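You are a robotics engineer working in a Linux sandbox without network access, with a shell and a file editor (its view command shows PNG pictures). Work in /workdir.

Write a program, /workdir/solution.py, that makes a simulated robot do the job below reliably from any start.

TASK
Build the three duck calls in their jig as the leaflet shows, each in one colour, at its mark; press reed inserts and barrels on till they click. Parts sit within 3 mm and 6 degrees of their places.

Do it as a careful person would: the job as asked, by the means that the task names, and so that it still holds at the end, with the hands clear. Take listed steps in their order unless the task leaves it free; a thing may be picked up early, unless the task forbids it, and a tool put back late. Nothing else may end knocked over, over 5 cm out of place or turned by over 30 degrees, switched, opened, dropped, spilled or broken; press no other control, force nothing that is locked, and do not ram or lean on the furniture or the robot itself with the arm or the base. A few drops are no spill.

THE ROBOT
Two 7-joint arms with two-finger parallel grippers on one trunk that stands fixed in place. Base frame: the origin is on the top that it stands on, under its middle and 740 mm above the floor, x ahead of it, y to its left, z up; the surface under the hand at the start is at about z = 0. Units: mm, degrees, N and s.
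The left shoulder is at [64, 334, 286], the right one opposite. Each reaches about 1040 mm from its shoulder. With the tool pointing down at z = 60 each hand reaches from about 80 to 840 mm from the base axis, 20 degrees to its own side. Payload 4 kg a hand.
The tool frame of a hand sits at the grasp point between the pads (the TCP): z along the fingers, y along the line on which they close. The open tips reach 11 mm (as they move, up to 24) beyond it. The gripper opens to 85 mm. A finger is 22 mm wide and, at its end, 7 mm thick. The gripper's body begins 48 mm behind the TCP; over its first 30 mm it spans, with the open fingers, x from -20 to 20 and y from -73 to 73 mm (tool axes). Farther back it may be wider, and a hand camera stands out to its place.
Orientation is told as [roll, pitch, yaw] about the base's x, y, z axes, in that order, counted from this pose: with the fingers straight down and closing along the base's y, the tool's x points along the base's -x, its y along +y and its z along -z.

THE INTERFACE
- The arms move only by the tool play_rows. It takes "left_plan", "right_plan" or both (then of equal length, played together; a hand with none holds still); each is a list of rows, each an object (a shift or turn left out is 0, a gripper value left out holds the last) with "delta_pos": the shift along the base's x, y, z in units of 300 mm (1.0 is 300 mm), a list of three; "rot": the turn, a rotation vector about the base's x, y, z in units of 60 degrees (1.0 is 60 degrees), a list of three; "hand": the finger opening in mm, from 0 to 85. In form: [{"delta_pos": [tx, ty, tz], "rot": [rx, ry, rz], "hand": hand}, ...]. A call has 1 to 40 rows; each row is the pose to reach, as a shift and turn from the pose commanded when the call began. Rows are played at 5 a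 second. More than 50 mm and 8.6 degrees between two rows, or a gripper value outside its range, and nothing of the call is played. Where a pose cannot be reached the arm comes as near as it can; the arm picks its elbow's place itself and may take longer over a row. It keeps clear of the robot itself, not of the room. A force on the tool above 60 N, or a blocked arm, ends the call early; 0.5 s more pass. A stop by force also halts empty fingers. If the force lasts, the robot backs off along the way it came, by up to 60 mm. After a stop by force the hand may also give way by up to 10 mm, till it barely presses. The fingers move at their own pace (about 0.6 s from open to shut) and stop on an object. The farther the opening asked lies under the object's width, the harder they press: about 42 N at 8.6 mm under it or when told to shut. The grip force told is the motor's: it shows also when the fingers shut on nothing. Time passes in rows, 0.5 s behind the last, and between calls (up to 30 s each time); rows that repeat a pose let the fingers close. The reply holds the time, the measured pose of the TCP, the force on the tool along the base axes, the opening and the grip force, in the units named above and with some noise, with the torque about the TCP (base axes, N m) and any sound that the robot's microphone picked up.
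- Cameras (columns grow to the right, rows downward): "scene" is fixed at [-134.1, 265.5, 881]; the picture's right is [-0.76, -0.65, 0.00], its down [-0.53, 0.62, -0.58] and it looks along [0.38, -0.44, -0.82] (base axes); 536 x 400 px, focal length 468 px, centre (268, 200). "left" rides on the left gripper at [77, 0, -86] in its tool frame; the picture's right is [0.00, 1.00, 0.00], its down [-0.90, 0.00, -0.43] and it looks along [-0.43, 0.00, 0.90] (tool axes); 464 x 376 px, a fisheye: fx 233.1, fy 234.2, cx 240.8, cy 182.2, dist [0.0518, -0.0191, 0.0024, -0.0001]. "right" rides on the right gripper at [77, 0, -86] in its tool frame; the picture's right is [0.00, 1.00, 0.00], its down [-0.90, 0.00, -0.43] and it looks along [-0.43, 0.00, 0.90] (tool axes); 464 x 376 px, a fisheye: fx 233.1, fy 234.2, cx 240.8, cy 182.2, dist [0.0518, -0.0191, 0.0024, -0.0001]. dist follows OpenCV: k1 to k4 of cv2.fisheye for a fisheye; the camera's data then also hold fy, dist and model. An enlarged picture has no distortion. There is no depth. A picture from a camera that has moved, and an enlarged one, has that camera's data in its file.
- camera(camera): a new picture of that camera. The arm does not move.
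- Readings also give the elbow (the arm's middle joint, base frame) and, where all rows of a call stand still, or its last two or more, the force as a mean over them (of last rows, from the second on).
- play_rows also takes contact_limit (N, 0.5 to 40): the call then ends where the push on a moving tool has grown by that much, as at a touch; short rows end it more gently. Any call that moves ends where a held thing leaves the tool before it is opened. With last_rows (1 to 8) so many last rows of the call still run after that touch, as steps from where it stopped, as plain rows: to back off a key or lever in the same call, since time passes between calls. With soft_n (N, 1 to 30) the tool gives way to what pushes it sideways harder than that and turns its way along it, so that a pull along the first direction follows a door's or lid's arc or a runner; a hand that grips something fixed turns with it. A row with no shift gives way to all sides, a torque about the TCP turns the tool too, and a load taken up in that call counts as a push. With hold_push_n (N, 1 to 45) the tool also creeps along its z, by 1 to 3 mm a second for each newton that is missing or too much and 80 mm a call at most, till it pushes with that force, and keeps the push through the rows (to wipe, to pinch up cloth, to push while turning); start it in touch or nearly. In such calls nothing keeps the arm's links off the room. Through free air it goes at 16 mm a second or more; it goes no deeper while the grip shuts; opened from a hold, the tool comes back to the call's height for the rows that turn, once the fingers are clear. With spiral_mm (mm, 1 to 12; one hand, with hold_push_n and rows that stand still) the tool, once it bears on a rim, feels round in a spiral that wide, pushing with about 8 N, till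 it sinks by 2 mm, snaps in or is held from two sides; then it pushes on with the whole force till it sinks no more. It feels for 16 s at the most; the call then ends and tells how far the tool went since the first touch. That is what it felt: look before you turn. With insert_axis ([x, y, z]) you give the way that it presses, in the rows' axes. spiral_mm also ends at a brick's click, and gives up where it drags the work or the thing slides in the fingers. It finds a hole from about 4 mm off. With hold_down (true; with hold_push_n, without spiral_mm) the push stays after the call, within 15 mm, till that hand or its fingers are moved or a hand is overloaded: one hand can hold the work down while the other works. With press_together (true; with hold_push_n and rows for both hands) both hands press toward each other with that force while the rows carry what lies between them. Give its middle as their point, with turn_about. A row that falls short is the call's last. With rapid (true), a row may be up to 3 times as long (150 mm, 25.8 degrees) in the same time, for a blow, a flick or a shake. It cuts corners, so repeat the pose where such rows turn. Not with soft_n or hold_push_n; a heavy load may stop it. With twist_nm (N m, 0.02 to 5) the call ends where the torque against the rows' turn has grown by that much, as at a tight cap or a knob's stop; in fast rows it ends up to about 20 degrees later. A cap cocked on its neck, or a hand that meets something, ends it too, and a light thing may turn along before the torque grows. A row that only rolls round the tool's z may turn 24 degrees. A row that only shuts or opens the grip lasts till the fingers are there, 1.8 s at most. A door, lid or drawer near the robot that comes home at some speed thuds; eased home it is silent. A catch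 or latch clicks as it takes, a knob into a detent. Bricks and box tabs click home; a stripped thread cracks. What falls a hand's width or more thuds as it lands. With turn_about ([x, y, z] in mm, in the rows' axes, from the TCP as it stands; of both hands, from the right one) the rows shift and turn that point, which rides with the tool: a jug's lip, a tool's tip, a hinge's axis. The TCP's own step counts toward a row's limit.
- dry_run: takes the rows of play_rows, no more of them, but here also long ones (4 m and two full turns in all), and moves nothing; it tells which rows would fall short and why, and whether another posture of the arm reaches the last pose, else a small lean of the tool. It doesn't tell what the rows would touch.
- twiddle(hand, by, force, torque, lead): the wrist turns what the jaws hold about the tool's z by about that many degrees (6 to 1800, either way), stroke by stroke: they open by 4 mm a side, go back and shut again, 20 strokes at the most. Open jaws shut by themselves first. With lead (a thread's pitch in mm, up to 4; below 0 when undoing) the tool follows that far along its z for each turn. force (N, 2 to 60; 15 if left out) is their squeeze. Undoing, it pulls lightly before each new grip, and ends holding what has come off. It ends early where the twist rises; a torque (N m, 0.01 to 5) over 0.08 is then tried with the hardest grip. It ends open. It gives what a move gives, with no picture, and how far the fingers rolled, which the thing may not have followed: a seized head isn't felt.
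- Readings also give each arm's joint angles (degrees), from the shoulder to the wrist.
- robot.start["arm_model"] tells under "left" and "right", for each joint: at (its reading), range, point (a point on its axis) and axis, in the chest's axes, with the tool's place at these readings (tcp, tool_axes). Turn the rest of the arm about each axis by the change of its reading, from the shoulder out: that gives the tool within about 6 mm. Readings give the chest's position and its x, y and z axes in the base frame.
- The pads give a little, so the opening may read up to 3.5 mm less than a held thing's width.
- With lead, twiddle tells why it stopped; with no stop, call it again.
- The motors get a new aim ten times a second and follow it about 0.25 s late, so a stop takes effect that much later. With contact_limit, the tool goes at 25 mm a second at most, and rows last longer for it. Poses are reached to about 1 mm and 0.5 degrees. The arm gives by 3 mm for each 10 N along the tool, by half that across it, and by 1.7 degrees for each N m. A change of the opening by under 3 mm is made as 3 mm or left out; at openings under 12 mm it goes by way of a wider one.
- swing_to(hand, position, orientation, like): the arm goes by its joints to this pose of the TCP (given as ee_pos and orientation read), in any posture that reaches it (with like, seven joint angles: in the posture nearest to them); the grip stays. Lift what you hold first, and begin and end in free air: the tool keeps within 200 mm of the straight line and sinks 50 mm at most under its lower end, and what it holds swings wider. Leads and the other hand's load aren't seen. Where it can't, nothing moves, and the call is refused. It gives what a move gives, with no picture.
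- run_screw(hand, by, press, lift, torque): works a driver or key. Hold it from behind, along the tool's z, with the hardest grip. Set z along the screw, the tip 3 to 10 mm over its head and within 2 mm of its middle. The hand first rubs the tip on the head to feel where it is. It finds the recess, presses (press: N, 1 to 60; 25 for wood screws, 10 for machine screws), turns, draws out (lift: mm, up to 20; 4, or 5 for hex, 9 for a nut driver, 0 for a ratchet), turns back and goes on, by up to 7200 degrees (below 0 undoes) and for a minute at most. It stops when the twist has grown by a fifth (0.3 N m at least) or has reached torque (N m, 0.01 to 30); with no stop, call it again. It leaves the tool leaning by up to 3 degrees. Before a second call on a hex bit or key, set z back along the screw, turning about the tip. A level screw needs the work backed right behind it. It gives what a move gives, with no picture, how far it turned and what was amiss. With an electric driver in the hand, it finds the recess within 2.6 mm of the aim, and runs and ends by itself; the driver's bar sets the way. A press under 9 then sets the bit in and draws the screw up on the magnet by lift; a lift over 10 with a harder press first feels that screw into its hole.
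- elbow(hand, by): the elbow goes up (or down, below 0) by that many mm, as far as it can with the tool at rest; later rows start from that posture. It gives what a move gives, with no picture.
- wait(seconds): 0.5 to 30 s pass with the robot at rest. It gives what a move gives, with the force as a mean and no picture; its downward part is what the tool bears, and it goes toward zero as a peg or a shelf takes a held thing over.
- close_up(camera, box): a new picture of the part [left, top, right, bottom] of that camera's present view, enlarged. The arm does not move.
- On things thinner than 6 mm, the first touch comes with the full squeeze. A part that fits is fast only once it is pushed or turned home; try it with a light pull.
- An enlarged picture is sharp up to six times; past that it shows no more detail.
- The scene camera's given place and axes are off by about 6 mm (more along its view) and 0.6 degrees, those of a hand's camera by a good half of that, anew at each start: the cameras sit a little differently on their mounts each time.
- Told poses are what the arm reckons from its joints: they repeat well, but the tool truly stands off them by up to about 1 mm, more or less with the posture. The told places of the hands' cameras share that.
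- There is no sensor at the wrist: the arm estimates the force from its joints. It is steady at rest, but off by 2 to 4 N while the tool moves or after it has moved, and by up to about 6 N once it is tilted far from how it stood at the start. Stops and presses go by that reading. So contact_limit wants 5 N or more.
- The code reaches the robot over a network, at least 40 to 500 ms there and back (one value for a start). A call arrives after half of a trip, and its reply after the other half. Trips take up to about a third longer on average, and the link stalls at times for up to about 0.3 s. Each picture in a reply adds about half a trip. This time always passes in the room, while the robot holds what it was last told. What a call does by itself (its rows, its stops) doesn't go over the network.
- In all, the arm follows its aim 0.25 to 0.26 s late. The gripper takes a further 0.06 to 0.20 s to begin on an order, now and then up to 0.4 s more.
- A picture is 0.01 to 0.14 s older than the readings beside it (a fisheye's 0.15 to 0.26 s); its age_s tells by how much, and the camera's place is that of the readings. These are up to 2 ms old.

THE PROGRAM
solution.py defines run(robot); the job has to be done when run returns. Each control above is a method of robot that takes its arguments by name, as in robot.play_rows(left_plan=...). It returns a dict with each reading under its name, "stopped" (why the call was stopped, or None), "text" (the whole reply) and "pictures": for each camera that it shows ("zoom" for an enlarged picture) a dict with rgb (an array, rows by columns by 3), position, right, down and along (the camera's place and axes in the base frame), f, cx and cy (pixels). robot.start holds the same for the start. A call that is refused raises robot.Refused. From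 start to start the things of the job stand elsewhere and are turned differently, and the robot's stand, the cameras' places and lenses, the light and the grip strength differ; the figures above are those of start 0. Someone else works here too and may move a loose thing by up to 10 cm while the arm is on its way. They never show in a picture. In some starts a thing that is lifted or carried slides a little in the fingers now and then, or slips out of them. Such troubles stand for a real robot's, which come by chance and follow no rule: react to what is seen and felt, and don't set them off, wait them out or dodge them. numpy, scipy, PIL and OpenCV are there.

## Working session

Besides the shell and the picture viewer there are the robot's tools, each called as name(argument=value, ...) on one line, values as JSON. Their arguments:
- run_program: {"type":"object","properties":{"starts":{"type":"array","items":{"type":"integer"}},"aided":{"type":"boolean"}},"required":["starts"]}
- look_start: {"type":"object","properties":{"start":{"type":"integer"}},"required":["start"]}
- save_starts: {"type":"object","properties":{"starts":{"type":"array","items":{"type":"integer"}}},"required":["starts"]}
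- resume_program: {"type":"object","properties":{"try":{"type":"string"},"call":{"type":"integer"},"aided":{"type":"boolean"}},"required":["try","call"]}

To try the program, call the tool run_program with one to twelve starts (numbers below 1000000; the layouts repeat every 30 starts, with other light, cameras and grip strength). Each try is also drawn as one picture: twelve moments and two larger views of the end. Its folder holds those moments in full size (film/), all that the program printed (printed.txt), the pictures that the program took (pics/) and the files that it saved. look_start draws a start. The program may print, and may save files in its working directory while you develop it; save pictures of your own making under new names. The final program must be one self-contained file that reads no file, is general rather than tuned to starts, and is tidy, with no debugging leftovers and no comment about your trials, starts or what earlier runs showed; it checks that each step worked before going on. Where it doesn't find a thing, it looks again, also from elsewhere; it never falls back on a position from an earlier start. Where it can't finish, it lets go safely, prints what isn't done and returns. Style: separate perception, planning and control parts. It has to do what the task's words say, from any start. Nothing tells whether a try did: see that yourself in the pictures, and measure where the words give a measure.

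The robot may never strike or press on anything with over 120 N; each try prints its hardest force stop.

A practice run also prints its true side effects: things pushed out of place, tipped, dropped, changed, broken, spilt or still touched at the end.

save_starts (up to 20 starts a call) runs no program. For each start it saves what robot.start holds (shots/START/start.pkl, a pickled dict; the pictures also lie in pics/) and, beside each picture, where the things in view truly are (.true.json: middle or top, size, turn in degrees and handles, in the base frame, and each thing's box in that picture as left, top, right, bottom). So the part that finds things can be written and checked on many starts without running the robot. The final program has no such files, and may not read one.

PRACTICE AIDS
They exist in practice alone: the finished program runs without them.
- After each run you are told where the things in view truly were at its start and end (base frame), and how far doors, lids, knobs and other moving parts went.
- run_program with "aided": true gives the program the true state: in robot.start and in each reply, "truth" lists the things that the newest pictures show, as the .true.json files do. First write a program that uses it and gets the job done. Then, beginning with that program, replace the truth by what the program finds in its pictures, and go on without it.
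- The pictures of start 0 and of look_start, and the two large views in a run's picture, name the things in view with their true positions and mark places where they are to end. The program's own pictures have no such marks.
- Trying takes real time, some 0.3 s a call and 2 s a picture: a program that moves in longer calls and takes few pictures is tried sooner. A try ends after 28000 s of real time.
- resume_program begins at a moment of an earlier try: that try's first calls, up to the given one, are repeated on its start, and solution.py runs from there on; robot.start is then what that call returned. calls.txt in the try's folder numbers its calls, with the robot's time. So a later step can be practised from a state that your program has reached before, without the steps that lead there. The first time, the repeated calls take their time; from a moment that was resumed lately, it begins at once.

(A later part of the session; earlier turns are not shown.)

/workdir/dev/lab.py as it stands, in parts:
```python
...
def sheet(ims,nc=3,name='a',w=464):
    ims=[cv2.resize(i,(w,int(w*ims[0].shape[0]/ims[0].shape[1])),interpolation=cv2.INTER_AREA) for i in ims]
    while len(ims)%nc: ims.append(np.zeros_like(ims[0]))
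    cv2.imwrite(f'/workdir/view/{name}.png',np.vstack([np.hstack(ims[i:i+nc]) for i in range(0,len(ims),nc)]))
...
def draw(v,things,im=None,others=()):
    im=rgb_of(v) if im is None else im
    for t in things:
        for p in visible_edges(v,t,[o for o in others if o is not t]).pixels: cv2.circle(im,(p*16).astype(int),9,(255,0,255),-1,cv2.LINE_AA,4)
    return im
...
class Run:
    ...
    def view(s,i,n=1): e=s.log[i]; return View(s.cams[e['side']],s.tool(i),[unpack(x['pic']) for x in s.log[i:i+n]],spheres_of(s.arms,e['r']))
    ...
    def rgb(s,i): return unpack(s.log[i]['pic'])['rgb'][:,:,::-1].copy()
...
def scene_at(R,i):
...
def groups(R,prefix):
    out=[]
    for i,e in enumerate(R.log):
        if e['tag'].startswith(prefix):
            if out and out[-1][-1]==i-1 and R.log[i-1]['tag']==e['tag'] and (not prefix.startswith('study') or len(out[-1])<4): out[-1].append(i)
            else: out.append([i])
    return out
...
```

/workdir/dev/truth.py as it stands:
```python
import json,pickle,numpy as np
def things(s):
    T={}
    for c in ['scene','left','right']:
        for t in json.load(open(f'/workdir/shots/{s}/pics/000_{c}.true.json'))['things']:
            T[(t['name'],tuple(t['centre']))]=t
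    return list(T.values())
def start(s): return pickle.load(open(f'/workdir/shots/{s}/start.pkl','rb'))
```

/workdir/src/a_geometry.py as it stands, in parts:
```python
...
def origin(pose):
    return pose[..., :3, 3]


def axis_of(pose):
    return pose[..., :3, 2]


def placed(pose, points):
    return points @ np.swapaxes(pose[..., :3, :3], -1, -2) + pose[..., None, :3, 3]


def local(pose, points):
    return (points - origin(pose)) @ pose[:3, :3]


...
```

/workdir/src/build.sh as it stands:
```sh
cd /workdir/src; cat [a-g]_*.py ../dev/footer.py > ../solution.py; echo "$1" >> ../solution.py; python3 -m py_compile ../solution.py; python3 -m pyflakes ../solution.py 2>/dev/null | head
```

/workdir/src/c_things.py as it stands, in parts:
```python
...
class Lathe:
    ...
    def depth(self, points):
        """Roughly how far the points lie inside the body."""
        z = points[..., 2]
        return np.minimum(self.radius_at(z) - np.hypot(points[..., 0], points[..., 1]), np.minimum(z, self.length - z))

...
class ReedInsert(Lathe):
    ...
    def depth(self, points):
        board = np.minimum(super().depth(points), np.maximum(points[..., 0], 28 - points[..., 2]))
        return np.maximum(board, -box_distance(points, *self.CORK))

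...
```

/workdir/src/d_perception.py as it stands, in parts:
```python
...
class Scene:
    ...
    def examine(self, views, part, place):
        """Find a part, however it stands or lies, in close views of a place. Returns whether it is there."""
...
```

```bash
cd /workdir; cat src/e_planning.py src/f_hand.py
```

```text
# ======================================================================================
# Planning
# ======================================================================================

HIGH = 350.0         # height at which an empty hand is clear of everything on the table
BACK_OFF = 65.0      # the straight stretch along the fingers, before and after a grasp
TIP_PAST_AXIS = 8.0  # how far the fingertips reach past the axis of a part
PALM_ROOM = 55.0     # how far a part may reach from the grip towards the palm
MIN_SLACK = 7.0      # degrees to keep from a joint's limit
SWIVELS = np.array([0.0, -20, 20, -40, 40])  # of the elbow
SHUT = Hold(0, 0, 0)
ROLLS = ((8, 32), (2, 20), (-4, 10))  # how far behind a part's top the fingertips touch it, and their stroke


@dataclass
class Transfer:
    """How one hand takes a part to its goal."""
    side: str
    posture: np.ndarray  # at the entry, high above the part
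    grip: np.ndarray     # the tool's pose in the part's frame
    route: np.ndarray    # tool poses from above the part to above its goal
    goal: np.ndarray     # the part's pose at the end
    hold: Hold
    cost: float


def grip_poses(part, hold, spin, lean):
    """The tool's poses in a part's frame: spun about the part's axis, and leaning from it about the closing line."""
    kind, cos, sin = part.kind, np.abs(np.cos(np.radians(lean))), np.abs(np.sin(np.radians(lean)))
    under_palm = kind.shape.length - (PALM_ROOM - kind.shape.radius * sin) / np.maximum(cos, 1e-3)
    height = np.maximum(hold.floor + TIP_PAST_AXIS * cos + PAD_HALF_WIDTH * sin, under_palm * (np.abs(lean) < 90))
    grips = (shift(height[:, None] * Z) @ tool_pose(np.zeros(3), pitch=lean, yaw=spin)
             @ shift((TIP_PAST_AXIS - fingertip(hold.width)) * Z))
    if not part.lying:
        return grips
    # Where the table is in the way, the pads' lowest corners take the part, nearer to its foot.
    excess = np.maximum(TIP_PAST_AXIS * sin + PAD_HALF_WIDTH * cos + 1.5 - kind.lying[0], 0)
    return shift(excess[:, None] * (part.pose[2, :3] - 2 * Z)) @ grips


def backed_off(pose, distance=BACK_OFF):
    return pose @ shift(-distance * Z)


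def legs(poses, counts):
    """Straight paths through stacks of poses; the first pose is left out."""
    return np.stack([blend(a, b, t) for a, b, n in zip(poses, poses[1:], counts) for t in np.arange(1, n + 1) / n], 1)


def routes(first, last, spin, pivot, curved, steps=12):
    """Paths from first to last that turn the tool by spin, straight or in an arc about pivot."""
    a, b = origin(first) - pivot, origin(last) - pivot
    sweep = np.where(curved, wrap(heading(b) - heading(a)), 0.0)
    b = (turn(Z, -sweep)[:, :3, :3] @ b[..., None])[..., 0]
    tilt = rotvec_between(first, turn(Z, -spin) @ last)
    return np.stack([moved_to(turn(Z, t * spin) @ twist(t * tilt) @ first,
                              pivot + (turn(Z, t * sweep)[:, :3, :3] @ (a + t * (b - a))[..., None])[..., 0])
                     for t in np.linspace(0, 1, steps + 1)], 1)


class Planner:
    """Chooses hands, grips, postures and routes that keep clear of everything known."""

    def __init__(self, arms, scene):
        self.arms, self.scene = arms, scene
        self.random = np.random.default_rng(0)
        self.parked = {side: self.hover_posture(side, tool_pose((190, 620 * arm.outward, 380), yaw=-60 * arm.outward))
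                       for side, arm in arms.items()}

    def hover_posture(self, side, pose):
        arm = self.arms[side]
        options = arm.solve(np.tile(pose, (len(SWIVELS), 1, 1)), SWIVELS)
        return options[np.argmin(np.abs(SWIVELS) / 40 + np.maximum(0, 25 - arm.slack(options)))]

    def room(self, centres, radii, rods, ignore=()):
        """The least gap between spheres and the things and rods, for each set of spheres."""
        gap = np.full(centres.shape[:-1], np.inf)
        low = centres[..., 2] - radii < 330
        for thing in self.scene.things:
            if thing not in ignore:
                gap[low] = np.minimum(gap[low], thing.distance(centres[low]))
        for start, end, radius in rods:
            gap = np.minimum(gap, rod_distance(centres, start, end, radius + 8))
        return (gap - radii).min(-1)

    def other_arm(self, side):
        other = SIDES[1 - SIDES.index(side)]
        return self.arms[other].rods(self.parked[other])

    def hand_room(self, side, poses, opening, ignore=()):
        hand = hand_spheres(opening)
        centres, radii = placed(poses, hand[:, :3]), hand[:, 3]
        rods = [*MAST, *self.other_arm(side), *self.arms[side].rods(self.parked[side])[:2]]
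        table = (centres[..., 2] - radii)[..., radii > 5].min(-1) - 4
        return np.minimum(self.room(centres, radii, rods, ignore), table)

    def link_room(self, side, q):
        centres, radii = self.arms[side].link_spheres(q)
        return self.room(centres, radii, [*MAST, *self.other_arm(side)])

    def swing_room(self, side, q, start=None):
        """The least room of the arm on its swing to each posture, from a start or from where it is parked."""
        start = self.parked[side] if start is None else start
        way = start + np.linspace(0, 1, 12)[1:-1, None] * (q[..., None, :] - start)
        poses = self.arms[side].pose(way)
        poses = at_height(poses, np.maximum(origin(poses)[..., 2], HIGH))
        return np.minimum(self.hand_room(side, poses, 85), self.link_room(side, way)).min(-1)

    def strain(self, side, q, path):
        """A cost for postures along paths: infinite where the arm can't follow."""
        arm = self.arms[side]
        slack = arm.slack(q).min(1)
        miss = np.linalg.norm(origin(arm.pose(q)) - origin(path), axis=-1).max(1)
        cost = np.maximum(0, 25 - slack) / 6 + np.maximum(0, 45 - q[..., 3].min(1)) / 10
        return np.where((slack > MIN_SLACK) & (miss < 3) & (q[..., 3].min(1) > 20), cost, np.inf)

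    @staticmethod
    def crowding(room):
        return np.where(room > 0, np.maximum(0, 16 - room) / 4, np.inf)

    def viewpoint(self, side, place, lean, yaw):
        """A cost, a high posture and the poses under it from which to see a place; or None."""
        arm = self.arms[side]
        outward = unit((place - arm.shoulder) * (1, 1, 0))
        aim = shift(place) @ twist(lean * np.cross(Z, outward)) @ tool_pose(np.zeros(3), yaw=yaw)
        high, low = (backed_off(aim, (z - place[2]) / np.cos(np.radians(lean))) @ shift(x * X)
                     for z, x in ((HIGH, 35), (max(190, place[2] + 110), 10)))
        path, q = legs([high[None], low[None]], [5]), self.hover_posture(side, high)
        cost = (self.strain(side, arm.track(q[None], path), path)[0]
                + abs(q[2]) / 60 + abs(np.sin(np.radians(yaw))) + abs(lean) / 10)
        if np.isinf(cost) or min(self.hand_room(side, high, 85), self.link_room(side, q), self.swing_room(side, q)) < 0:
            return None
        return (cost, q, [high, low]) if self.hand_room(side, path, 85).min() > 10 else (cost + 2, q, [high])

    def viewpoints(self, side, place):
        """A cost and two ways to see a place, from opposite sides if possible. The hand leans only where it has to."""
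        found = []
        for leans in ((0,), (30, -30)):
            found += [(yaw, *way) for lean in leans for yaw in np.arange(0, 360, 20.0)
                      if (way := self.viewpoint(side, place, lean, yaw))]
            if len(found) > 3:
                break
        pairs = [(a[1] + b[1] - abs(wrap(a[0] - b[0])) / 30, [a[2:], b[2:]]) for a, b in itertools.combinations(found, 2)]
        return min(pairs, key=lambda pair: pair[0], default=(np.inf, [way[2:] for way in found]))

    @staticmethod
    def grips(part, awkward):
        """A hold, the grips there that are worth trying, and how little each is liked; awkward ones are a last resort."""
        level, hold = heading(part.pose[2, :3]), part.kind.holds[-1 if awkward and not part.upright else 0]
        hold = replace(hold, opening=hold.width + 8) if awkward else hold
        if part.upright:
            spins = (0, 180) if part.kind.keyed and not awkward else level + np.arange(0, 360, 30)
            spin, lean = np.reshape(np.meshgrid(spins, np.arange(-60, 61, 15) if awkward else np.arange(-30, 31, 15)), (2, -1))
            return hold, grip_poses(part, hold, spin, lean), np.maximum(lean / 5, -lean / 8)
        if part.upside_down:
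            spin, lean = np.reshape(np.meshgrid(np.arange(0, 360, 30), (-145, -130, -115, 115, 130, 145)), (2, -1))
            return hold, grip_poses(part, hold, spin, lean), np.abs(np.abs(lean) - 135) / 10
        leans = (45, 60, 75, 90, 110, 130, 145) if awkward else (35, 45, 55, 65)
        lean, flipped = np.reshape(np.meshgrid(leans, (0, 1)), (2, -1))
        camera_under = np.where(flipped, lean < 90, lean > 90)
        costs = np.abs(lean - (80 if awkward else 45)) / 10 + 3 * camera_under
        return hold, grip_poses(part, hold, level + 180 * (1 - flipped), lean * (2 * flipped - 1)), costs

    def stacked_with(self, part, *poses):
        """A part, and the others on the axes of the poses: the fingers work closely around these."""
        return [part, *(thing for thing in self.scene.things if thing.kind and thing.upright and any(
            np.hypot(*origin(thing.pose - pose)[:2]) < 8 for pose in poses))]

    def approaches(self, side, part, grips, costs, opening):
        """For each way to reach the part: the grip's index, the postures at entry and grasp, and a cost."""
        arm, grasps = self.arms[side], part.pose @ grips
        above = backed_off(grasps)
        path = legs([grasps, grasps, above, arm.raised(above, HIGH)], (1, 4, 6))
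        costs = costs + self.crowding(self.hand_room(side, path, opening, self.stacked_with(part, part.pose)).min(1))
        index = np.repeat(np.flatnonzero(np.isfinite(costs)), len(SWIVELS))
        if not len(index):
            return index, None, None, None
        swivel = np.resize(SWIVELS, len(index))
        q = arm.track(arm.solve(grasps[index], swivel), path[index])
        costs = (costs[index] + np.abs(swivel) / 50 + self.strain(side, q, path[index])
                 + self.crowding(self.link_room(side, q).min(1)))
        best = np.argsort(costs)[:min(40, np.isfinite(costs).sum())]
        best = best[self.swing_room(side, q[best, -1]) > 0]
        return index[best], q[best, -1], q[best, 0], costs[best]

    def transfer(self, part, goals, awkward=False, variety=0.0):
        """The best way to bring a part to one of the goals, or None. With variety, less liked ways get their turn."""
        hold, grips, costs = self.grips(part, awkward)
        found = [self.transfer_by(side, part, goals, hold, grips, costs + self.random.uniform(0, variety, len(costs)))
                 for side in SIDES]
        return min(filter(None, found), key=lambda plan: plan.cost, default=None)

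    def resting_places(self, part):
        """Poses in which to put a part down on the freest spots within easy reach: as it is, or on its side if upside down."""
        spots = lattice(np.arange(240, 481, 30), np.arange(-480, 481, 30), (20,))
        spots = spots[np.all([np.hypot(*(spots - arm.shoulder).T[:2]) > 270 for arm in self.arms.values()], axis=0)]
        room = np.min([thing.distance(spots) for thing in self.scene.around(part)], axis=0)
        merit = np.minimum(room, 130) - 0.05 * np.linalg.norm(spots - part.middle, axis=1)
        spots = spots[best_apart(part.shape, shift(spots), merit * (room > 55), 4, 90)] * (1, 1, 0)
        spins = turn(Z, np.arange(0, 360, 30.0))
        stance = stances(part.kind, True)[0] @ spins if part.upside_down else shift(-part.middle * (1, 1, 0)) @ settled(part)
        return (shift(spots)[:, None, None] @ spins[:, None] @ stance).reshape(-1, 4, 4)

    def supposing(self, part, pose, plan):
        """The result of some planning, if a part were at another pose."""
        actual, part.pose = part.pose, pose
        result, part.pose = plan(), actual
        return result

    def detour(self, part, goals, variety=0.0):
        """A way to put a part down somewhere from where it can be brought to the goals, or None."""
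        places, found = self.resting_places(part), []
        while len(places) and len(found) < 4:
            plan = self.transfer(part, places, False, variety) or self.transfer(part, places, True, variety)
            if plan is None:
                break
            onward = self.supposing(part, plan.goal, lambda: self.transfer(part, goals))
            if onward:
                found.append((-plan.cost - 2 * onward.cost, plan))
            alike = ((np.linalg.norm(origin(places - plan.goal), axis=1) < 85)
                     & (angle_between(axis_of(places), axis_of(plan.goal)) < 50))
            places = places[~alike]
        return best_of(found)[1]

    def stroke(self, part, way, distance):
        """The best way to move a lying part under the shut fingertips, or None: it is dragged lengthwise or rolled sideways."""
        rolling = abs(way @ axis_of(part.pose)) < 0.5 and not part.kind.keyed
        strokes, yaws = (ROLLS, (0, 180)) if rolling else (((0, distance), (-3, distance - 3)), (0, 90, 180, 270))
        leans = (0, -20, 20, -35, 35, -48, 48, -58, 58)
        behind, length, yaw, lean = np.array([(*stroke, yaw, lean) for stroke in strokes for yaw in yaws for lean in leans]).T
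        tips = part.middle + (part.shape.radius + 6 * np.abs(np.sin(np.radians(lean))))[:, None] * Z - behind[:, None] * way
        touches = shift(tips) @ tool_pose(np.zeros(3), roll=lean, yaw=heading(way) + yaw) @ shift(-fingertip(0) * Z)
        ends = shift(length[:, None] * way) @ touches
        path = legs([touches, ends, backed_off(ends)], (8, 2))
        found = []
        for side in SIDES:
            costs = self.crowding(self.hand_room(side, path, 0, [part]).min(1)) + np.abs(lean) / 10 - length / 5
            index, entries, starts, costs = self.approaches(side, part, inverse(part.pose) @ touches, costs, 0)
            if len(index):
                q = self.arms[side].track(starts, path[index])
                costs = costs + self.strain(side, q, path[index]) + self.crowding(self.link_room(side, q).min(1))
                best, i = costs.argmin(), index[costs.argmin()]
                goal = shift(length[i] / (2 if rolling else 1) * way) @ part.pose
                found.append(Transfer(side, entries[best], inverse(part.pose) @ touches[i],
                                      np.array([touches[i], ends[i]]), goal, SHUT, costs[best]))
        return min((plan for plan in found if np.isfinite(plan.cost)), key=lambda plan: plan.cost, default=None)

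    def way_out(self, part, goals):
        """A stroke that moves a lying part towards the nearest place where it can be taken, or else has more room; or None."""
        def gap(points):
            return min(thing.distance(points).min() for thing in self.scene.around(part))

        along = unit(axis_of(part.pose) * (1, 1, 0))
        roomier = [(gap(part.middle[None]) + 5, None)]
        for distance, way in itertools.product((20, 40, 65, 100), (np.cross(Z, along), np.cross(along, Z), along, -along)):
            poses = shift(np.linspace(10, distance, 10)[:, None] * way) @ part.pose
            if gap(placed(poses, part.shape.core)) > 1 and (plan := self.stroke(part, way, distance)):
                if self.supposing(part, poses[-1], lambda: self.transfer(part, goals) or self.detour(part, goals)):
                    return plan
                roomier.append((gap(part.at(poses[-1]).middle[None]), plan))
        return best_of(roomier)[1]

    def transfer_by(self, side, part, goals, hold, grips, costs):
        near = self.stacked_with(part, part.pose, goals[0])
        arm, kind = self.arms[side], part.kind
        index, entries, starts, costs = self.approaches(side, part, grips, costs, hold.opening)
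        if not len(index):
            return None
        places = goals[None] @ grips[index][:, None]
        level = np.abs(places[..., 2, 1]) < 0.2
        leaving = np.stack([places, backed_off(places, BACK_OFF / 2), backed_off(places), shift(40 * Z) @ places], 2)
        costs = np.where(level, costs[:, None], np.inf)
        costs[level] += self.crowding(self.hand_room(side, leaving[level], hold.opening, near).min(1))
        tallest = max((placed(thing.pose, thing.shape.hull)[:, 2].max()
                       for thing in self.scene.around(part) if thing.kind), default=0)
        low = max(tallest, kind.entry) + 30
        best = None
        for curved, foot, surcharge in ((False, low, 0), (True, low, 0.3), (True, 300, 2)):
            pick, goal = np.nonzero(costs + surcharge < (best.cost if best else np.inf))
            grasps, ends = part.pose @ grips[index[pick]], places[pick, goal]
            spin = wrap(heading(ends[:, :3, 1]) - heading(grasps[:, :3, 1]))
            both = np.r_[np.arange(len(spin)), np.flatnonzero(np.abs(spin) > 90)]
            spin = np.r_[spin, (spin - 360 * np.sign(spin))[both[len(spin):]]]
            cost = costs[pick, goal][both] + surcharge + np.abs(spin) / 240
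            keep = np.argsort(cost)[:300]
            if not len(keep):
                continue
            spin, cost, (pick, goal, grasps, ends) = spin[keep], cost[keep], (v[both[keep]] for v in (pick, goal, grasps, ends))
            height = foot + origin(ends)[:, 2] - origin(goals[goal])[:, 2]
            route = routes(at_height(grasps, height), at_height(ends, height), spin, arm.shoulder * (1, 1, 0), curved)
            away = backed_off(ends)
            path = np.concatenate([legs([grasps, route[:, 0]], [5]), route[:, 1:],
                                   legs([route[:, -1], ends, away, arm.raised(away, HIGH)], (4, 2, 4))], 1)
            q = arm.track(starts[pick], path)
            cost = cost + self.strain(side, q, path)
            for i in np.argsort(cost)[:min(40, np.isfinite(cost).sum())]:
                if best and cost[i] >= best.cost:
                    break
                grip = grips[index[pick[i]]]
                load = placed(route[i] @ inverse(grip), np.linspace(0, kind.shape.length, 5)[:, None] * Z)
                room = min(self.hand_room(side, path[i], hold.opening, near).min(), self.link_room(side, q[i]).min(),
                           self.room(load, np.full(5, kind.shape.radius), MAST, near).min())
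                total = cost[i] + float(self.crowding(room)) / 2
                if total < (best.cost if best else np.inf):
                    best = Transfer(side, entries[pick[i]], grip, route[i], goals[goal[i]], hold, total)
        return best


# ======================================================================================
# Control: one hand
# ======================================================================================

GIVE = 0.3  # mm for each newton of push


class Trouble(Exception):
    """A step didn't work."""


class Link:
    """The robot, with its newest readings."""

    def __init__(self, robot):
        self.robot = robot
        self.readings = robot.start
        self.clicked = False

    def call(self, control, **arguments):
        try:
            reply = getattr(self.robot, control)(**arguments)
        except self.robot.Refused as refusal:
            raise Trouble(f"{control} was refused: {refusal}") from refusal
        if "left_ee_pos" in reply:
            self.readings = reply
        self.clicked |= "snap" in str(reply.get("heard"))
        if reply.get("heard") or reply.get("stopped"): note("  heard", self.readings["clock"], reply.get("heard"), str(reply.get("stopped"))[:110])
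        return reply


class Hand:
    def __init__(self, side, link):
        self.side, self.link = side, link
        self.unloaded = np.zeros(3)

    def reading(self, name):
        return np.array(self.link.readings[f"{self.side}_{name}"], float)

    @property
    def pose(self):
        return tool_pose(self.reading("ee_pos"), *self.reading("orientation"))

    @property
    def posture(self):
        return self.reading("joint angles")

    @property
    def opening(self):
        return float(self.reading("grip_width"))

    @property
    def force(self):
        return self.reading("wrist_force")

    @property
    def push(self):
        """The force on the tool since the last tare."""
        return self.force - self.unloaded

    def tare(self):
        self.unloaded = self.force

    def play(self, poses, opening=None, **options):
        start = self.pose
        rows = [{"delta_pos": ((origin(pose) - origin(start)) / 300).tolist(),
                 "rot": (rotvec_between(start, pose) / 60).tolist()} for pose in poses]
        if opening is not None:
            rows = [{**row, "hand": float(opening)} for row in rows]
        return self.link.call("play_rows", **{f"{self.side}_plan": rows}, **options)

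    def rows_through(self, waypoints, step):
        poses = [self.pose]
        for goal in waypoints:
            last = poses[-1]
            count = int(max(np.linalg.norm(origin(goal) - origin(last)) / step,
                            np.linalg.norm(rotvec_between(last, goal)) / 7)) + 1
            poses += [blend(last, goal, (i + 1) / count) for i in range(count)]
        return poses[1:]

    def move(self, *waypoints, step=35.0, rest=1, opening=None, **options):
        """Go through the waypoints; returns the reply of the last call, which tells of a stop."""
        poses = self.rows_through(waypoints, step) + [waypoints[-1]] * rest
        for first in range(0, len(poses), 40):
            reply = self.play(poses[first:first + 40], opening, **options)
            if reply["stopped"]:
                break
        return reply

    def go(self, *waypoints, **options):
        """A move through free air that has to arrive."""
        reply = self.move(*waypoints, **options)
        miss = np.linalg.norm(origin(self.pose) - origin(waypoints[-1]))
        if reply["stopped"] or miss > 12:
            raise Trouble(f"the {self.side} hand ended {miss:.0f} mm short: {reply['stopped']}")

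    def nudge(self, by):
        self.play([shift(by) @ self.pose] * 2)

    def set_fingers(self, opening):
        return self.play([self.pose] * 3, opening)

    def swing(self, pose, posture):
        reply = self.link.call("swing_to", hand=self.side, position=origin(pose).tolist(),
                               orientation=tool_angles(pose).tolist(), like=np.asarray(posture).tolist())
        if reply["stopped"]:
            raise Trouble(f"the {self.side} arm's swing was stopped: {reply['stopped']}")

    def zoom(self, box):
        return self.link.call("close_up", camera=self.side, box=[int(v) for v in box])["pictures"]["zoom"]
```

```bash
cd /workdir; cat > dev/t50.py <<'E'
from lab import *
R=Run('043_start117')
G=groups(R,'study'); print(G)
ims=[R.rgb(i) for g in G[:2] for i in g]
sheet(ims,4,w=400)
E
cd dev; python3 t50.py; sed -n 292,446p ../src/d_perception.py
```

```text
[[115, 116, 117, 118], [171, 172, 173, 174], [241, 242, 243, 244], [297, 298, 299, 300], [361, 362, 363, 364], [417, 418, 419, 420], [481, 482, 483, 484], [537, 538, 539, 540], [601, 602, 603, 604], [657, 658, 659, 660], [690, 691, 692, 693]]
    """
    frame = shift(thing.middle) if frame is None else frame
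    spread = np.asarray(spread, float)
    free = np.eye(6)[spread > 0] * spread
    random = np.random.default_rng(0)

    def pose_at(x):
        step = x @ free
        return frame @ shift(step[:3]) @ twist(step[3:]) @ inverse(frame) @ thing.pose

    def expected(x):
        trial = thing.at(pose_at(x))
        return [match for match in (visible_edges(view, trial, others) for view in views) if len(match.points) > 8]

    def errors(x, matches):
        return np.concatenate([match.errors(pose_at(x)) for match in matches])

    x = np.zeros(len(free))
    for scale in (1.0, 0.3):
        matches = expected(x)
        if not matches:
            return thing.pose, 0.0, []
        slopes = np.array([errors(x + 0.05 * step, matches) for step in np.eye(len(x))]) / 0.05
        reach = int(np.clip(2.5 * scale * np.linalg.norm(slopes, axis=0).max(), 4, 70))
        sharpness = np.vstack([edge_profiles(match, reach) for match in matches])
        sharpness = sharpness / (sharpness + 0.07)
        elite, width = np.zeros((1, len(x))), scale
        for _ in range(5):
            trials = elite[random.integers(len(elite), size=1500)] + random.normal(size=(1500, len(x))) * width
            trials[:len(elite)] = elite
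            blurred = cv2.GaussianBlur(sharpness, (0, 1), max(1.0, 0.25 * reach * width / scale))
            columns = np.clip(np.rint(2 * (trials @ slopes + reach)), 0, 4 * reach).astype(int)
            merit = blurred[np.arange(len(blurred)), columns].mean(1) - 0.002 * ((x + trials) ** 2).sum(1)
            elite, width = trials[np.argsort(-merit)[:40]], width * 0.5
        x = x + elite[0]
    for reach in (3, 2):
        wanted = expected(x)
        matches = [found_edges(match, reach) for match in wanted]
        if sum(len(match.points) for match in matches) < 12:
            return thing.pose, 0.0, []
        x = least_squares(lambda x: np.r_[errors(x, matches), np.repeat(x * 0.35, 16)], x,
                          loss="soft_l1", f_scale=0.5, max_nfev=8).x
    count = max(sum(len(match.points) for match in wanted), 50 * len(views))
    return pose_at(x), (np.abs(errors(x, matches)) < 1).sum() / count, matches


def edge_support(views, thing, spread, others):
    """The share of a thing's edges that is found in the three views that show it best."""
    return sum(sorted(fit([view], thing, spread, others)[1] for view in views)[-3:]) / min(3, len(views))


def fit_held(view, part, tool, opening, height_known):
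    """The pose of an upright part between the fingers, or None if it has swung round in them.

    One view hardly tells a part that sits further back from one that has slid down. So small
    differences are taken for the former and large ones for the latter, unless a touch has told its height.
    """
    views, tip, half = [view.unmasked()], fingertip(opening), opening / 2
    hand = [Thing("hand", Box(*corners), tool) for corners in (
        ((-10, half + 2.5, tip - 60), (10, half + 20, tip - 1)), ((-10, -half - 20, tip - 60), (10, -half - 2.5, tip - 1)),
        ((-19, -40, -80), (19, 40, -47)))]
    pads = shift(origin(tool) + (tip - 8) * axis_of(tool)) @ level_axes(tool)
    if height_known:
        starts = [(x * pads[:3, 0], (1.5, 0.3, 0.2, 0, 0.5, 0)) for x in (0, -3, 3, -6, 6)]
    else:
        starts = [(0 * Z, (0.8, 0.3, 0.2, 0, 0.3, 0)), *((z * Z, (0.25, 0.3, 1.3, 0, 0.3, 0)) for z in (-2.5, -5, -8))]
    found, upright = [], 0.0
    for offset, spread in starts:
        pose, share, _ = fit(views, part.at(shift(offset) @ part.pose), spread, hand, pads)
        aside, _, up = np.abs(origin(pose - part.pose) @ pads[:3, :3])
        found.append((share - (0.01 * aside if height_known else 0.04 * aside ** 2 + min(0.05 * up, 0.1)), pose))
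        upright = max(upright, share)
    note("held", *[f"{s:.2f}{(origin(p - part.pose) @ pads[:3, :3]).round(1)}" for s, p in found])
    swings = pads @ turn(Y, np.arange(-105, 106, 15.0)) @ inverse(pads) @ part.pose
    fits = [fit(views, part.at(pose), (0.8, 0.3, 1.3, 0, 5, 0), hand, pads) for pose in swings]
    share, pose = best_of((share, pose) for pose, share, _ in fits)
    note("swing", upright, share, angle_between(axis_of(pose), Z))
    swung = share > upright + 0.1 and angle_between(axis_of(pose), Z) > 12
    return None if swung or upright < 0.24 else best_of(found)[1]


def calibrate(camera, jig, views, fingers, finger_view):
    """Set a camera's correction so that its views of the jig and of its own fingers agree.

    Returns the jig's pose, or None if they don't.
    """
    spread = np.array([20, 20, 0.2, 0.15, 0.15, 3, 3, 3, 3, 0.4, 0.4, 0.4])
    fits = [fit([view], jig, (6, 6, 4, 0.5, 0.5, 1.2)) for view in views]
    jig_matches, finger_matches = [matches[0] for _, share, matches in fits if share > 0.5], []
    if len(jig_matches) < 2:
        return None

    def unpacked(x):
        return jig.pose @ shift(x[:3]) @ twist(x[3:6]), shift(x[6:9]) @ twist(x[9:])

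    def errors(x):
        pose, correction = unpacked(x)
        return np.concatenate([*(match.errors(pose, match.view.told @ correction) for match in jig_matches),
                               *(match.errors(fingers.pose, match.view.told @ correction) for match in finger_matches),
                               np.repeat(x / spread * 0.3, 25)])

    for slack in (2.0, 0.7, 0.3):
        solution = least_squares(errors, np.zeros(12), loss="soft_l1", f_scale=0.7)
        pose, camera.correction = unpacked(solution.x)
        _, share, finger_matches = fit([finger_view.unmasked()], fingers, (slack, slack, slack, 0, 0, 0), frame=fingers.pose)
        note("fingers", share, local(fingers.pose, origin(_)))
    note("calibrated", solution.x, origin(pose), heading(pose[:3, 0]), np.median(np.abs(solution.fun[:-300])))
    return pose if share > 0.35 and np.median(np.abs(solution.fun[:-300])) < 1.5 else None


def likeness(views, part, others):
    """How well the colours that the views show on a part are those that it has there, from 0 to 1."""
    matches = [np.zeros(0)]
    for view, (patch, points) in itertools.product(views, part.shape.patches.items()):
        pixels = view.project(placed(part.pose, points[in_sight(view, part, points, others)]))
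        tint = view.tint(part.colour if patch == "own" else patch)
        matches.append(view.read(tint, pixels)[view.read(view.filled, pixels) > 0])
    matches = np.concatenate(matches)
    return matches.sum() / 255 / (len(matches) + 2)


def table_spots(spacing):
    return lattice(np.arange(-220, 780, spacing), np.arange(-720, 720, spacing), (0,))


def stances(kind, lying):
    """The poses in which a part can rest on the table, with its middle over the origin."""
    if not lying:
        return np.eye(4)[None]
    height, tilt = kind.lying
    return shift(height * Z) @ turn(Z, np.arange(0, 360, 20.0)) @ turn(Y, tilt) @ shift(-kind.shape.middle)


def settled(part):
    """The pose of a part that rests on the table, and stands or lies over the same spot as this one."""
    height, tilt = part.kind.lying if part.lying else (part.shape.length / 2, 180 * part.upside_down)
    axis = axis_of(part.pose)
    levelled = twist(unit(np.cross(Z, axis)) * (tilt - angle_between(axis, Z))) @ part.pose
    return moved_to(levelled, part.middle * (1, 1, 0) + height * Z) @ shift(-part.shape.middle)


def variants(part):
    """The poses of a part that fill about the same room: end for end, and turned about its axis."""
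    pivot, either_way = shift(part.middle), part.kind is BARREL or part.lying and part.kind is not BAND
    ends = pivot @ turn(Z if part.lying else X, (0.0, 180.0) if either_way else (0.0,)) @ inverse(pivot) @ part.pose
    return (ends[:, None] @ turn(Z, np.arange(0, 360, 45.0) if part.kind.keyed else np.zeros(1))).reshape(-1, 4, 4)


def fit_part(views, part, others, slide, swivel, lift=0.0, tip=0.0):
    """Fit a part that may be off by these shifts and turns. Returns a score, from 0 to 2, and its pose."""
    roll = 3 * swivel * part.kind.keyed
    turns = (roll, tip, swivel) if part.lying else (tip, tip, roll)
    frame = shift(part.middle) @ turn(Z, heading(axis_of(part.pose)))
    pose, share, _ = fit(views, part, (slide, slide, lift, *turns), others, frame)
    return 1.5 * share + 0.5 * likeness(views, part.at(pose), others), pose
```

View /workdir/view/a.png

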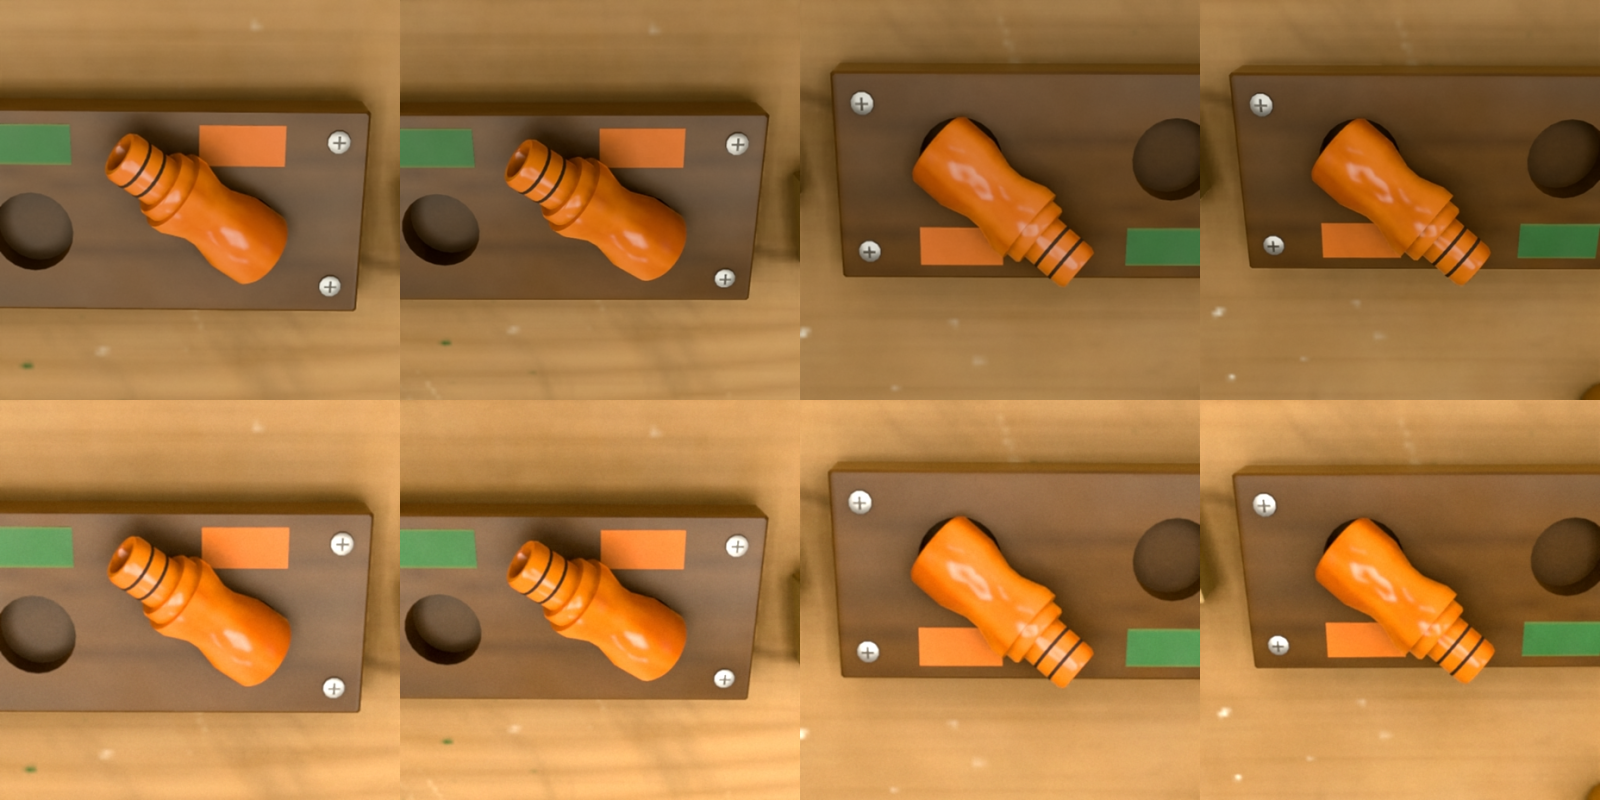

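```bash
cd /workdir; cat > dev/t51.py <<'E'
from lab import *
R=Run('043_start117')
G=groups(R,'study'); ims=[]
for g in G[:10:3]:
    S=scene_at(R,g[0]); part=[p for p in S.parts if p.name=='orange bell'][0]; part.pose=None
    views=[R.view(i) for i in g]
    S.intrudes=lambda *a: False
    print(S.examine(views,part,np.array([342,153,37.])), part.pose is not None and (part.middle,axis_of(part.pose),origin(part.pose)))
    if part.pose is not None:
        print(S.jig.shape.depth(local(S.jig.pose,placed(part.pose,part.shape.core))).max())
        ims+=[draw(v,[part]) for v in views[1::2]]
sheet(ims,4,w=400)
E
cd dev; python3 t51.py; cat mkresume.py; cat footer.py; cat p4.py
```

```text
examine orange bell [0.82 0.62 0.47 0.43] [1.22 0.7  0.66 1.26 0.68 0.66] 1.28 (array([341.54, 150.8 ,  35.86]), array([-0.59, -0.76,  0.27]), array([-0.17, -0.22, -0.96]))
True (array([341.54, 150.8 ,  35.86]), array([-0.59, -0.76,  0.27]), array([363.48, 178.82,  25.74]))
6.434059893061992
examine orange bell [0.57 0.45 0.4  0.35] [1.   0.49 0.48 1.08 0.5  0.44] 1.09 (array([342.1 , 150.8 ,  36.13]), array([-0.59, -0.76,  0.27]), array([-0.15, -0.23, -0.96]))
True (array([342.1 , 150.8 ,  36.13]), array([-0.59, -0.76,  0.27]), array([364.07, 178.88,  26.23]))
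5.994303088488671
examine orange bell [0.7  0.47 0.42 0.41] [0.95 0.62 0.47 1.13 0.63 0.51] 1.12 (array([342.03, 150.67,  35.42]), array([-0.6 , -0.76,  0.27]), array([-0.18, -0.21, -0.96]))
True (array([342.03, 150.67,  35.42]), array([-0.6 , -0.76,  0.27]), array([364.08, 178.63,  25.35]))
6.836955235838648
examine orange bell [0.63 0.49 0.41 0.37] [1.06 0.59 0.58 1.11 0.58 0.95] 1.14 (array([341.96, 150.62,  35.5 ]), array([-0.6 , -0.76,  0.27]), array([-0.17, -0.21, -0.96]))
True (array([341.96, 150.62,  35.5 ]), array([-0.6 , -0.76,  0.27]), array([363.98, 178.65,  25.6 ]))
6.622828055060863
"""mkresume.py RUN PIC: dev solution.py that continues the job with the scene logged at that picture"""
exec(open('/workdir/dev/lab.py').read())
import base64,zlib,subprocess
R=Run(sys.argv[1]); i=int(sys.argv[2]); e=R.log[i]
st={k:v for k,v in R.start.items() if k not in ('truth','text')}
st['pictures']={k:{**p,'rgb':np.zeros_like(p['rgb'])} for k,p in st['pictures'].items()}
blob=base64.b85encode(zlib.compress(pickle.dumps((st,{k:e[k] for k in ('things','parts','calls','sockets')},{h:(c.table,c.correction) for h,c in R.cams.items()})))).decode()
subprocess.run(['sh','/workdir/src/build.sh',sys.argv[3] if len(sys.argv)>3 else ''])
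open('/workdir/solution.py','a').write(f'''
import base64, zlib
ST, E, CAMS = pickle.loads(zlib.decompress(base64.b85decode({blob!r})))
def _run(robot):
    class P:
        start = ST; Refused = robot.Refused
        def __getattr__(s, k): return getattr(robot, k)
    J = Job(P()); S = J.scene; J.rig.link.call('wait', seconds=0.5)
    for h, c in J.rig.cameras.items(): c.table, c.correction = CAMS[h]
    T = dict(E['things']); S.leaflet = Thing('leaflet', LEAFLET, T['leaflet'], berth=8); S.jig = Thing('jig', JIG, T['jig']); S.sockets = E['sockets']
    for p, (pose, pr) in zip(S.parts, E['parts']): p.pose, p.pressed = pose, pr
    S.calls = {{c: [S.parts[k] for k in v] for c, v in E['calls'].items()}}; J.stocktaker.calibrated = True
    J.rig.park()
    for kind in KINDS:
        if J.waiting(kind): J.stage(kind)
    J.rig.park(); print({{c: len(v) for c, v in S.calls.items()}})
def run(robot):
    global RANDOM
    RANDOM = np.random.default_rng(1)
    try: _run(robot)
    except Exception: note(traceback.format_exc()); print(traceback.format_exc()[-200:])
    pickle.dump((ST, LOG), open('log.pkl', 'wb'))
''')


import pickle, traceback, time
np.set_printoptions(precision=2, suppress=True, linewidth=200)
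LOG = []; NOTES = open('notes.txt', 'w'); DROP = 0.0; DROP_KINDS = ('bell', 'band', 'insert', 'barrel')
def note(*a): print(*[round(float(v), 2) if isinstance(v, (float, np.floating)) else v for v in a], file=NOTES, flush=True)
_look, _run, _carry, _sight = Rig.look, run, Errand.carry, Errand.sight
def zoom(self, box):
    r = self.link.call("close_up", camera=self.side, box=[int(v) for v in box]); p = r["pictures"]["zoom"]
    q = dict(p); q['rgb'] = cv2.imencode('.png', p['rgb'])[1]
    LOG.append(dict(side=self.side, pic=q, truth=r.get('truth'), r={k: v for k, v in self.link.readings.items() if k not in ('pictures', 'text', 'truth')}, tag='tile')); return p
def look(self, hand, points, tag=''):
    v = _look(self, hand, points, tag); S = self.planner.scene
    LOG[-1].update(tag=tag, table=v.camera.table, corr=v.camera.correction, things=[(t.name, t.pose.copy()) for t in S.things], calls={c: [S.parts.index(p) for p in k] for c, k in S.calls.items()},
                   parts=[(None if p.pose is None else p.pose.copy(), p.pressed) for p in S.parts], sockets=S.sockets)
    if tag in ('pick', 'hover', 'done') or LOG[-2]['tag'] != tag: note('pic', len(LOG) - 1, tag, 't', self.link.readings['clock'])
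    return v
Hand.zoom, Rig.look = zoom, look
DROPPED = set()
def drop(e, poses, mode):
    e.hand.move(*poses, step=28, rest=0, opening=e.plan.hold.width + 7); e.hand.set_fingers(e.plan.hold.width + 7); e.hand.set_fingers(0)
    note('DROP', mode, origin(e.pose)); raise Trouble('dropped on purpose')
def carry(e):
    key = id(e.part); e.mode = None
    if key not in DROPPED and e.kind.name in DROP_KINDS and RANDOM.random() < DROP:
        DROPPED.add(key); e.mode = RANDOM.choice(['lift', 'route', 'route', 'route', 'hover'])
    if e.mode in ('lift', 'route'):
        hand, route = e.hand, e.plan.route; hand.go(shift(25 * Z) @ hand.pose, step=10, rest=0)
        if e.mode == 'lift': drop(e, [shift(20 * Z) @ hand.pose], 'lift')
        k = RANDOM.integers(0, 12); hand.go(at_height(hand.pose, origin(route[0])[2]), *route[1:k + 1], step=28, rest=0); drop(e, route[k + 1:k + 3], f'route{k}')
    _carry(e)
def sight(e):
    if getattr(e, 'mode', None) == 'hover':
        e.hand.go(e.tool_for(at_height(e.plan.goal, e.kind.entry + RANDOM.uniform(10, HOVER))), step=15, rest=0); drop(e, [e.hand.pose], 'hover')
    return _sight(e)
Errand.carry, Errand.sight = carry, sight
def run(robot):
    global RANDOM
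    RANDOM = np.random.default_rng(int(robot.start['pictures']['left']['rgb'].sum()))
    try: _run(robot)
    except Exception: note(traceback.format_exc()); print(traceback.format_exc()[-200:])
    pickle.dump((dict(robot.start), LOG), open('log.pkl', 'wb'))
from p2 import *
JIGS={int(k):v for k,v in json.load(open('/workdir/dev/jigs.json')).items()}; JIGS[8]=[358,-65,0]; JIGS[0]=[358,-115,0]; JIGS[1]=[309,-165,0]; JIGS[12]=[358,-115,0]
def world(s):
    S=scene_of(s); x,y,h=JIGS[s]; S.jig=Thing('jig',JIG,shift((x,y,0))@turn(Z,h)); st=start(s)
    J=Job.__new__(Job); J.scene=S
    class rig: planner=Planner({h:ArmModel(h,st) for h in SIDES},S)
    J.rig=rig; return S,J
def chain(J,p,c):
    s=''
    for _ in range(8):
        plan,dl=next((o for o in J.options(p,c,0,False) if o[0]),(None,None))
        if plan is None: return s+f' **FAIL {p.name}{p.middle.round()}{heading(axis_of(p.pose)):.0f}**'
        s+=f"{'' if dl is Errand.put_on else dl.__name__[:3]}{plan.side[0].upper()}{plan.cost:.0f}"; p.pose=plan.goal
        if dl in (Errand.put_on,Errand.press_home): return s
        s+='>'
    return s+'**LOOP**'
if __name__=='__main__':
  mode=sys.argv[1]; rng=np.random.default_rng(int(sys.argv[2]))
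  for s in map(int,sys.argv[3:]):
    if s not in JIGS: continue
    S,J=world(s); out=[]; t0=time.time()
    for k in KINDS:
        for c in COLOURS:
            P=J.candidates(k,c)
            if not P: out.append('none'); continue
            p=P[0]
            if mode!='plain' and not (mode=='move' and k is INSERT):
              for _ in range(500):
                if mode=='move': a=rng.uniform(0,360); pose=shift(rng.uniform(50,100)*np.array([np.cos(a),np.sin(a),0]))@p.pose
                else:
                    m=p.middle*(1,1,0); m=m+rng.uniform()*(origin(S.home(k,c))*(1,1,0)-m)+rng.normal(size=3)*(60,60,0)
                    pose=shift(m)@turn(Z,rng.uniform(0,360))@stances(k,True)[0]@turn(Z,rng.uniform(0,360))
                H=placed(pose,k.shape.hull); gap=min(t.distance(H).min() for t in S.around(p))
                if gap>(8 if mode=='move' else 0) and min(np.hypot(H[:,0]-60,abs(H[:,1])-335).min(),np.hypot(H[:,0],H[:,1]).min())>(58 if mode=='move' else 48): p.pose=pose; break
            out.append(chain(J,p,c)); p.pose=S.home(k,c); S.calls[c].append(p)
    print(s,*out,f'{time.time()-t0:.0f}s',flush=True)
```

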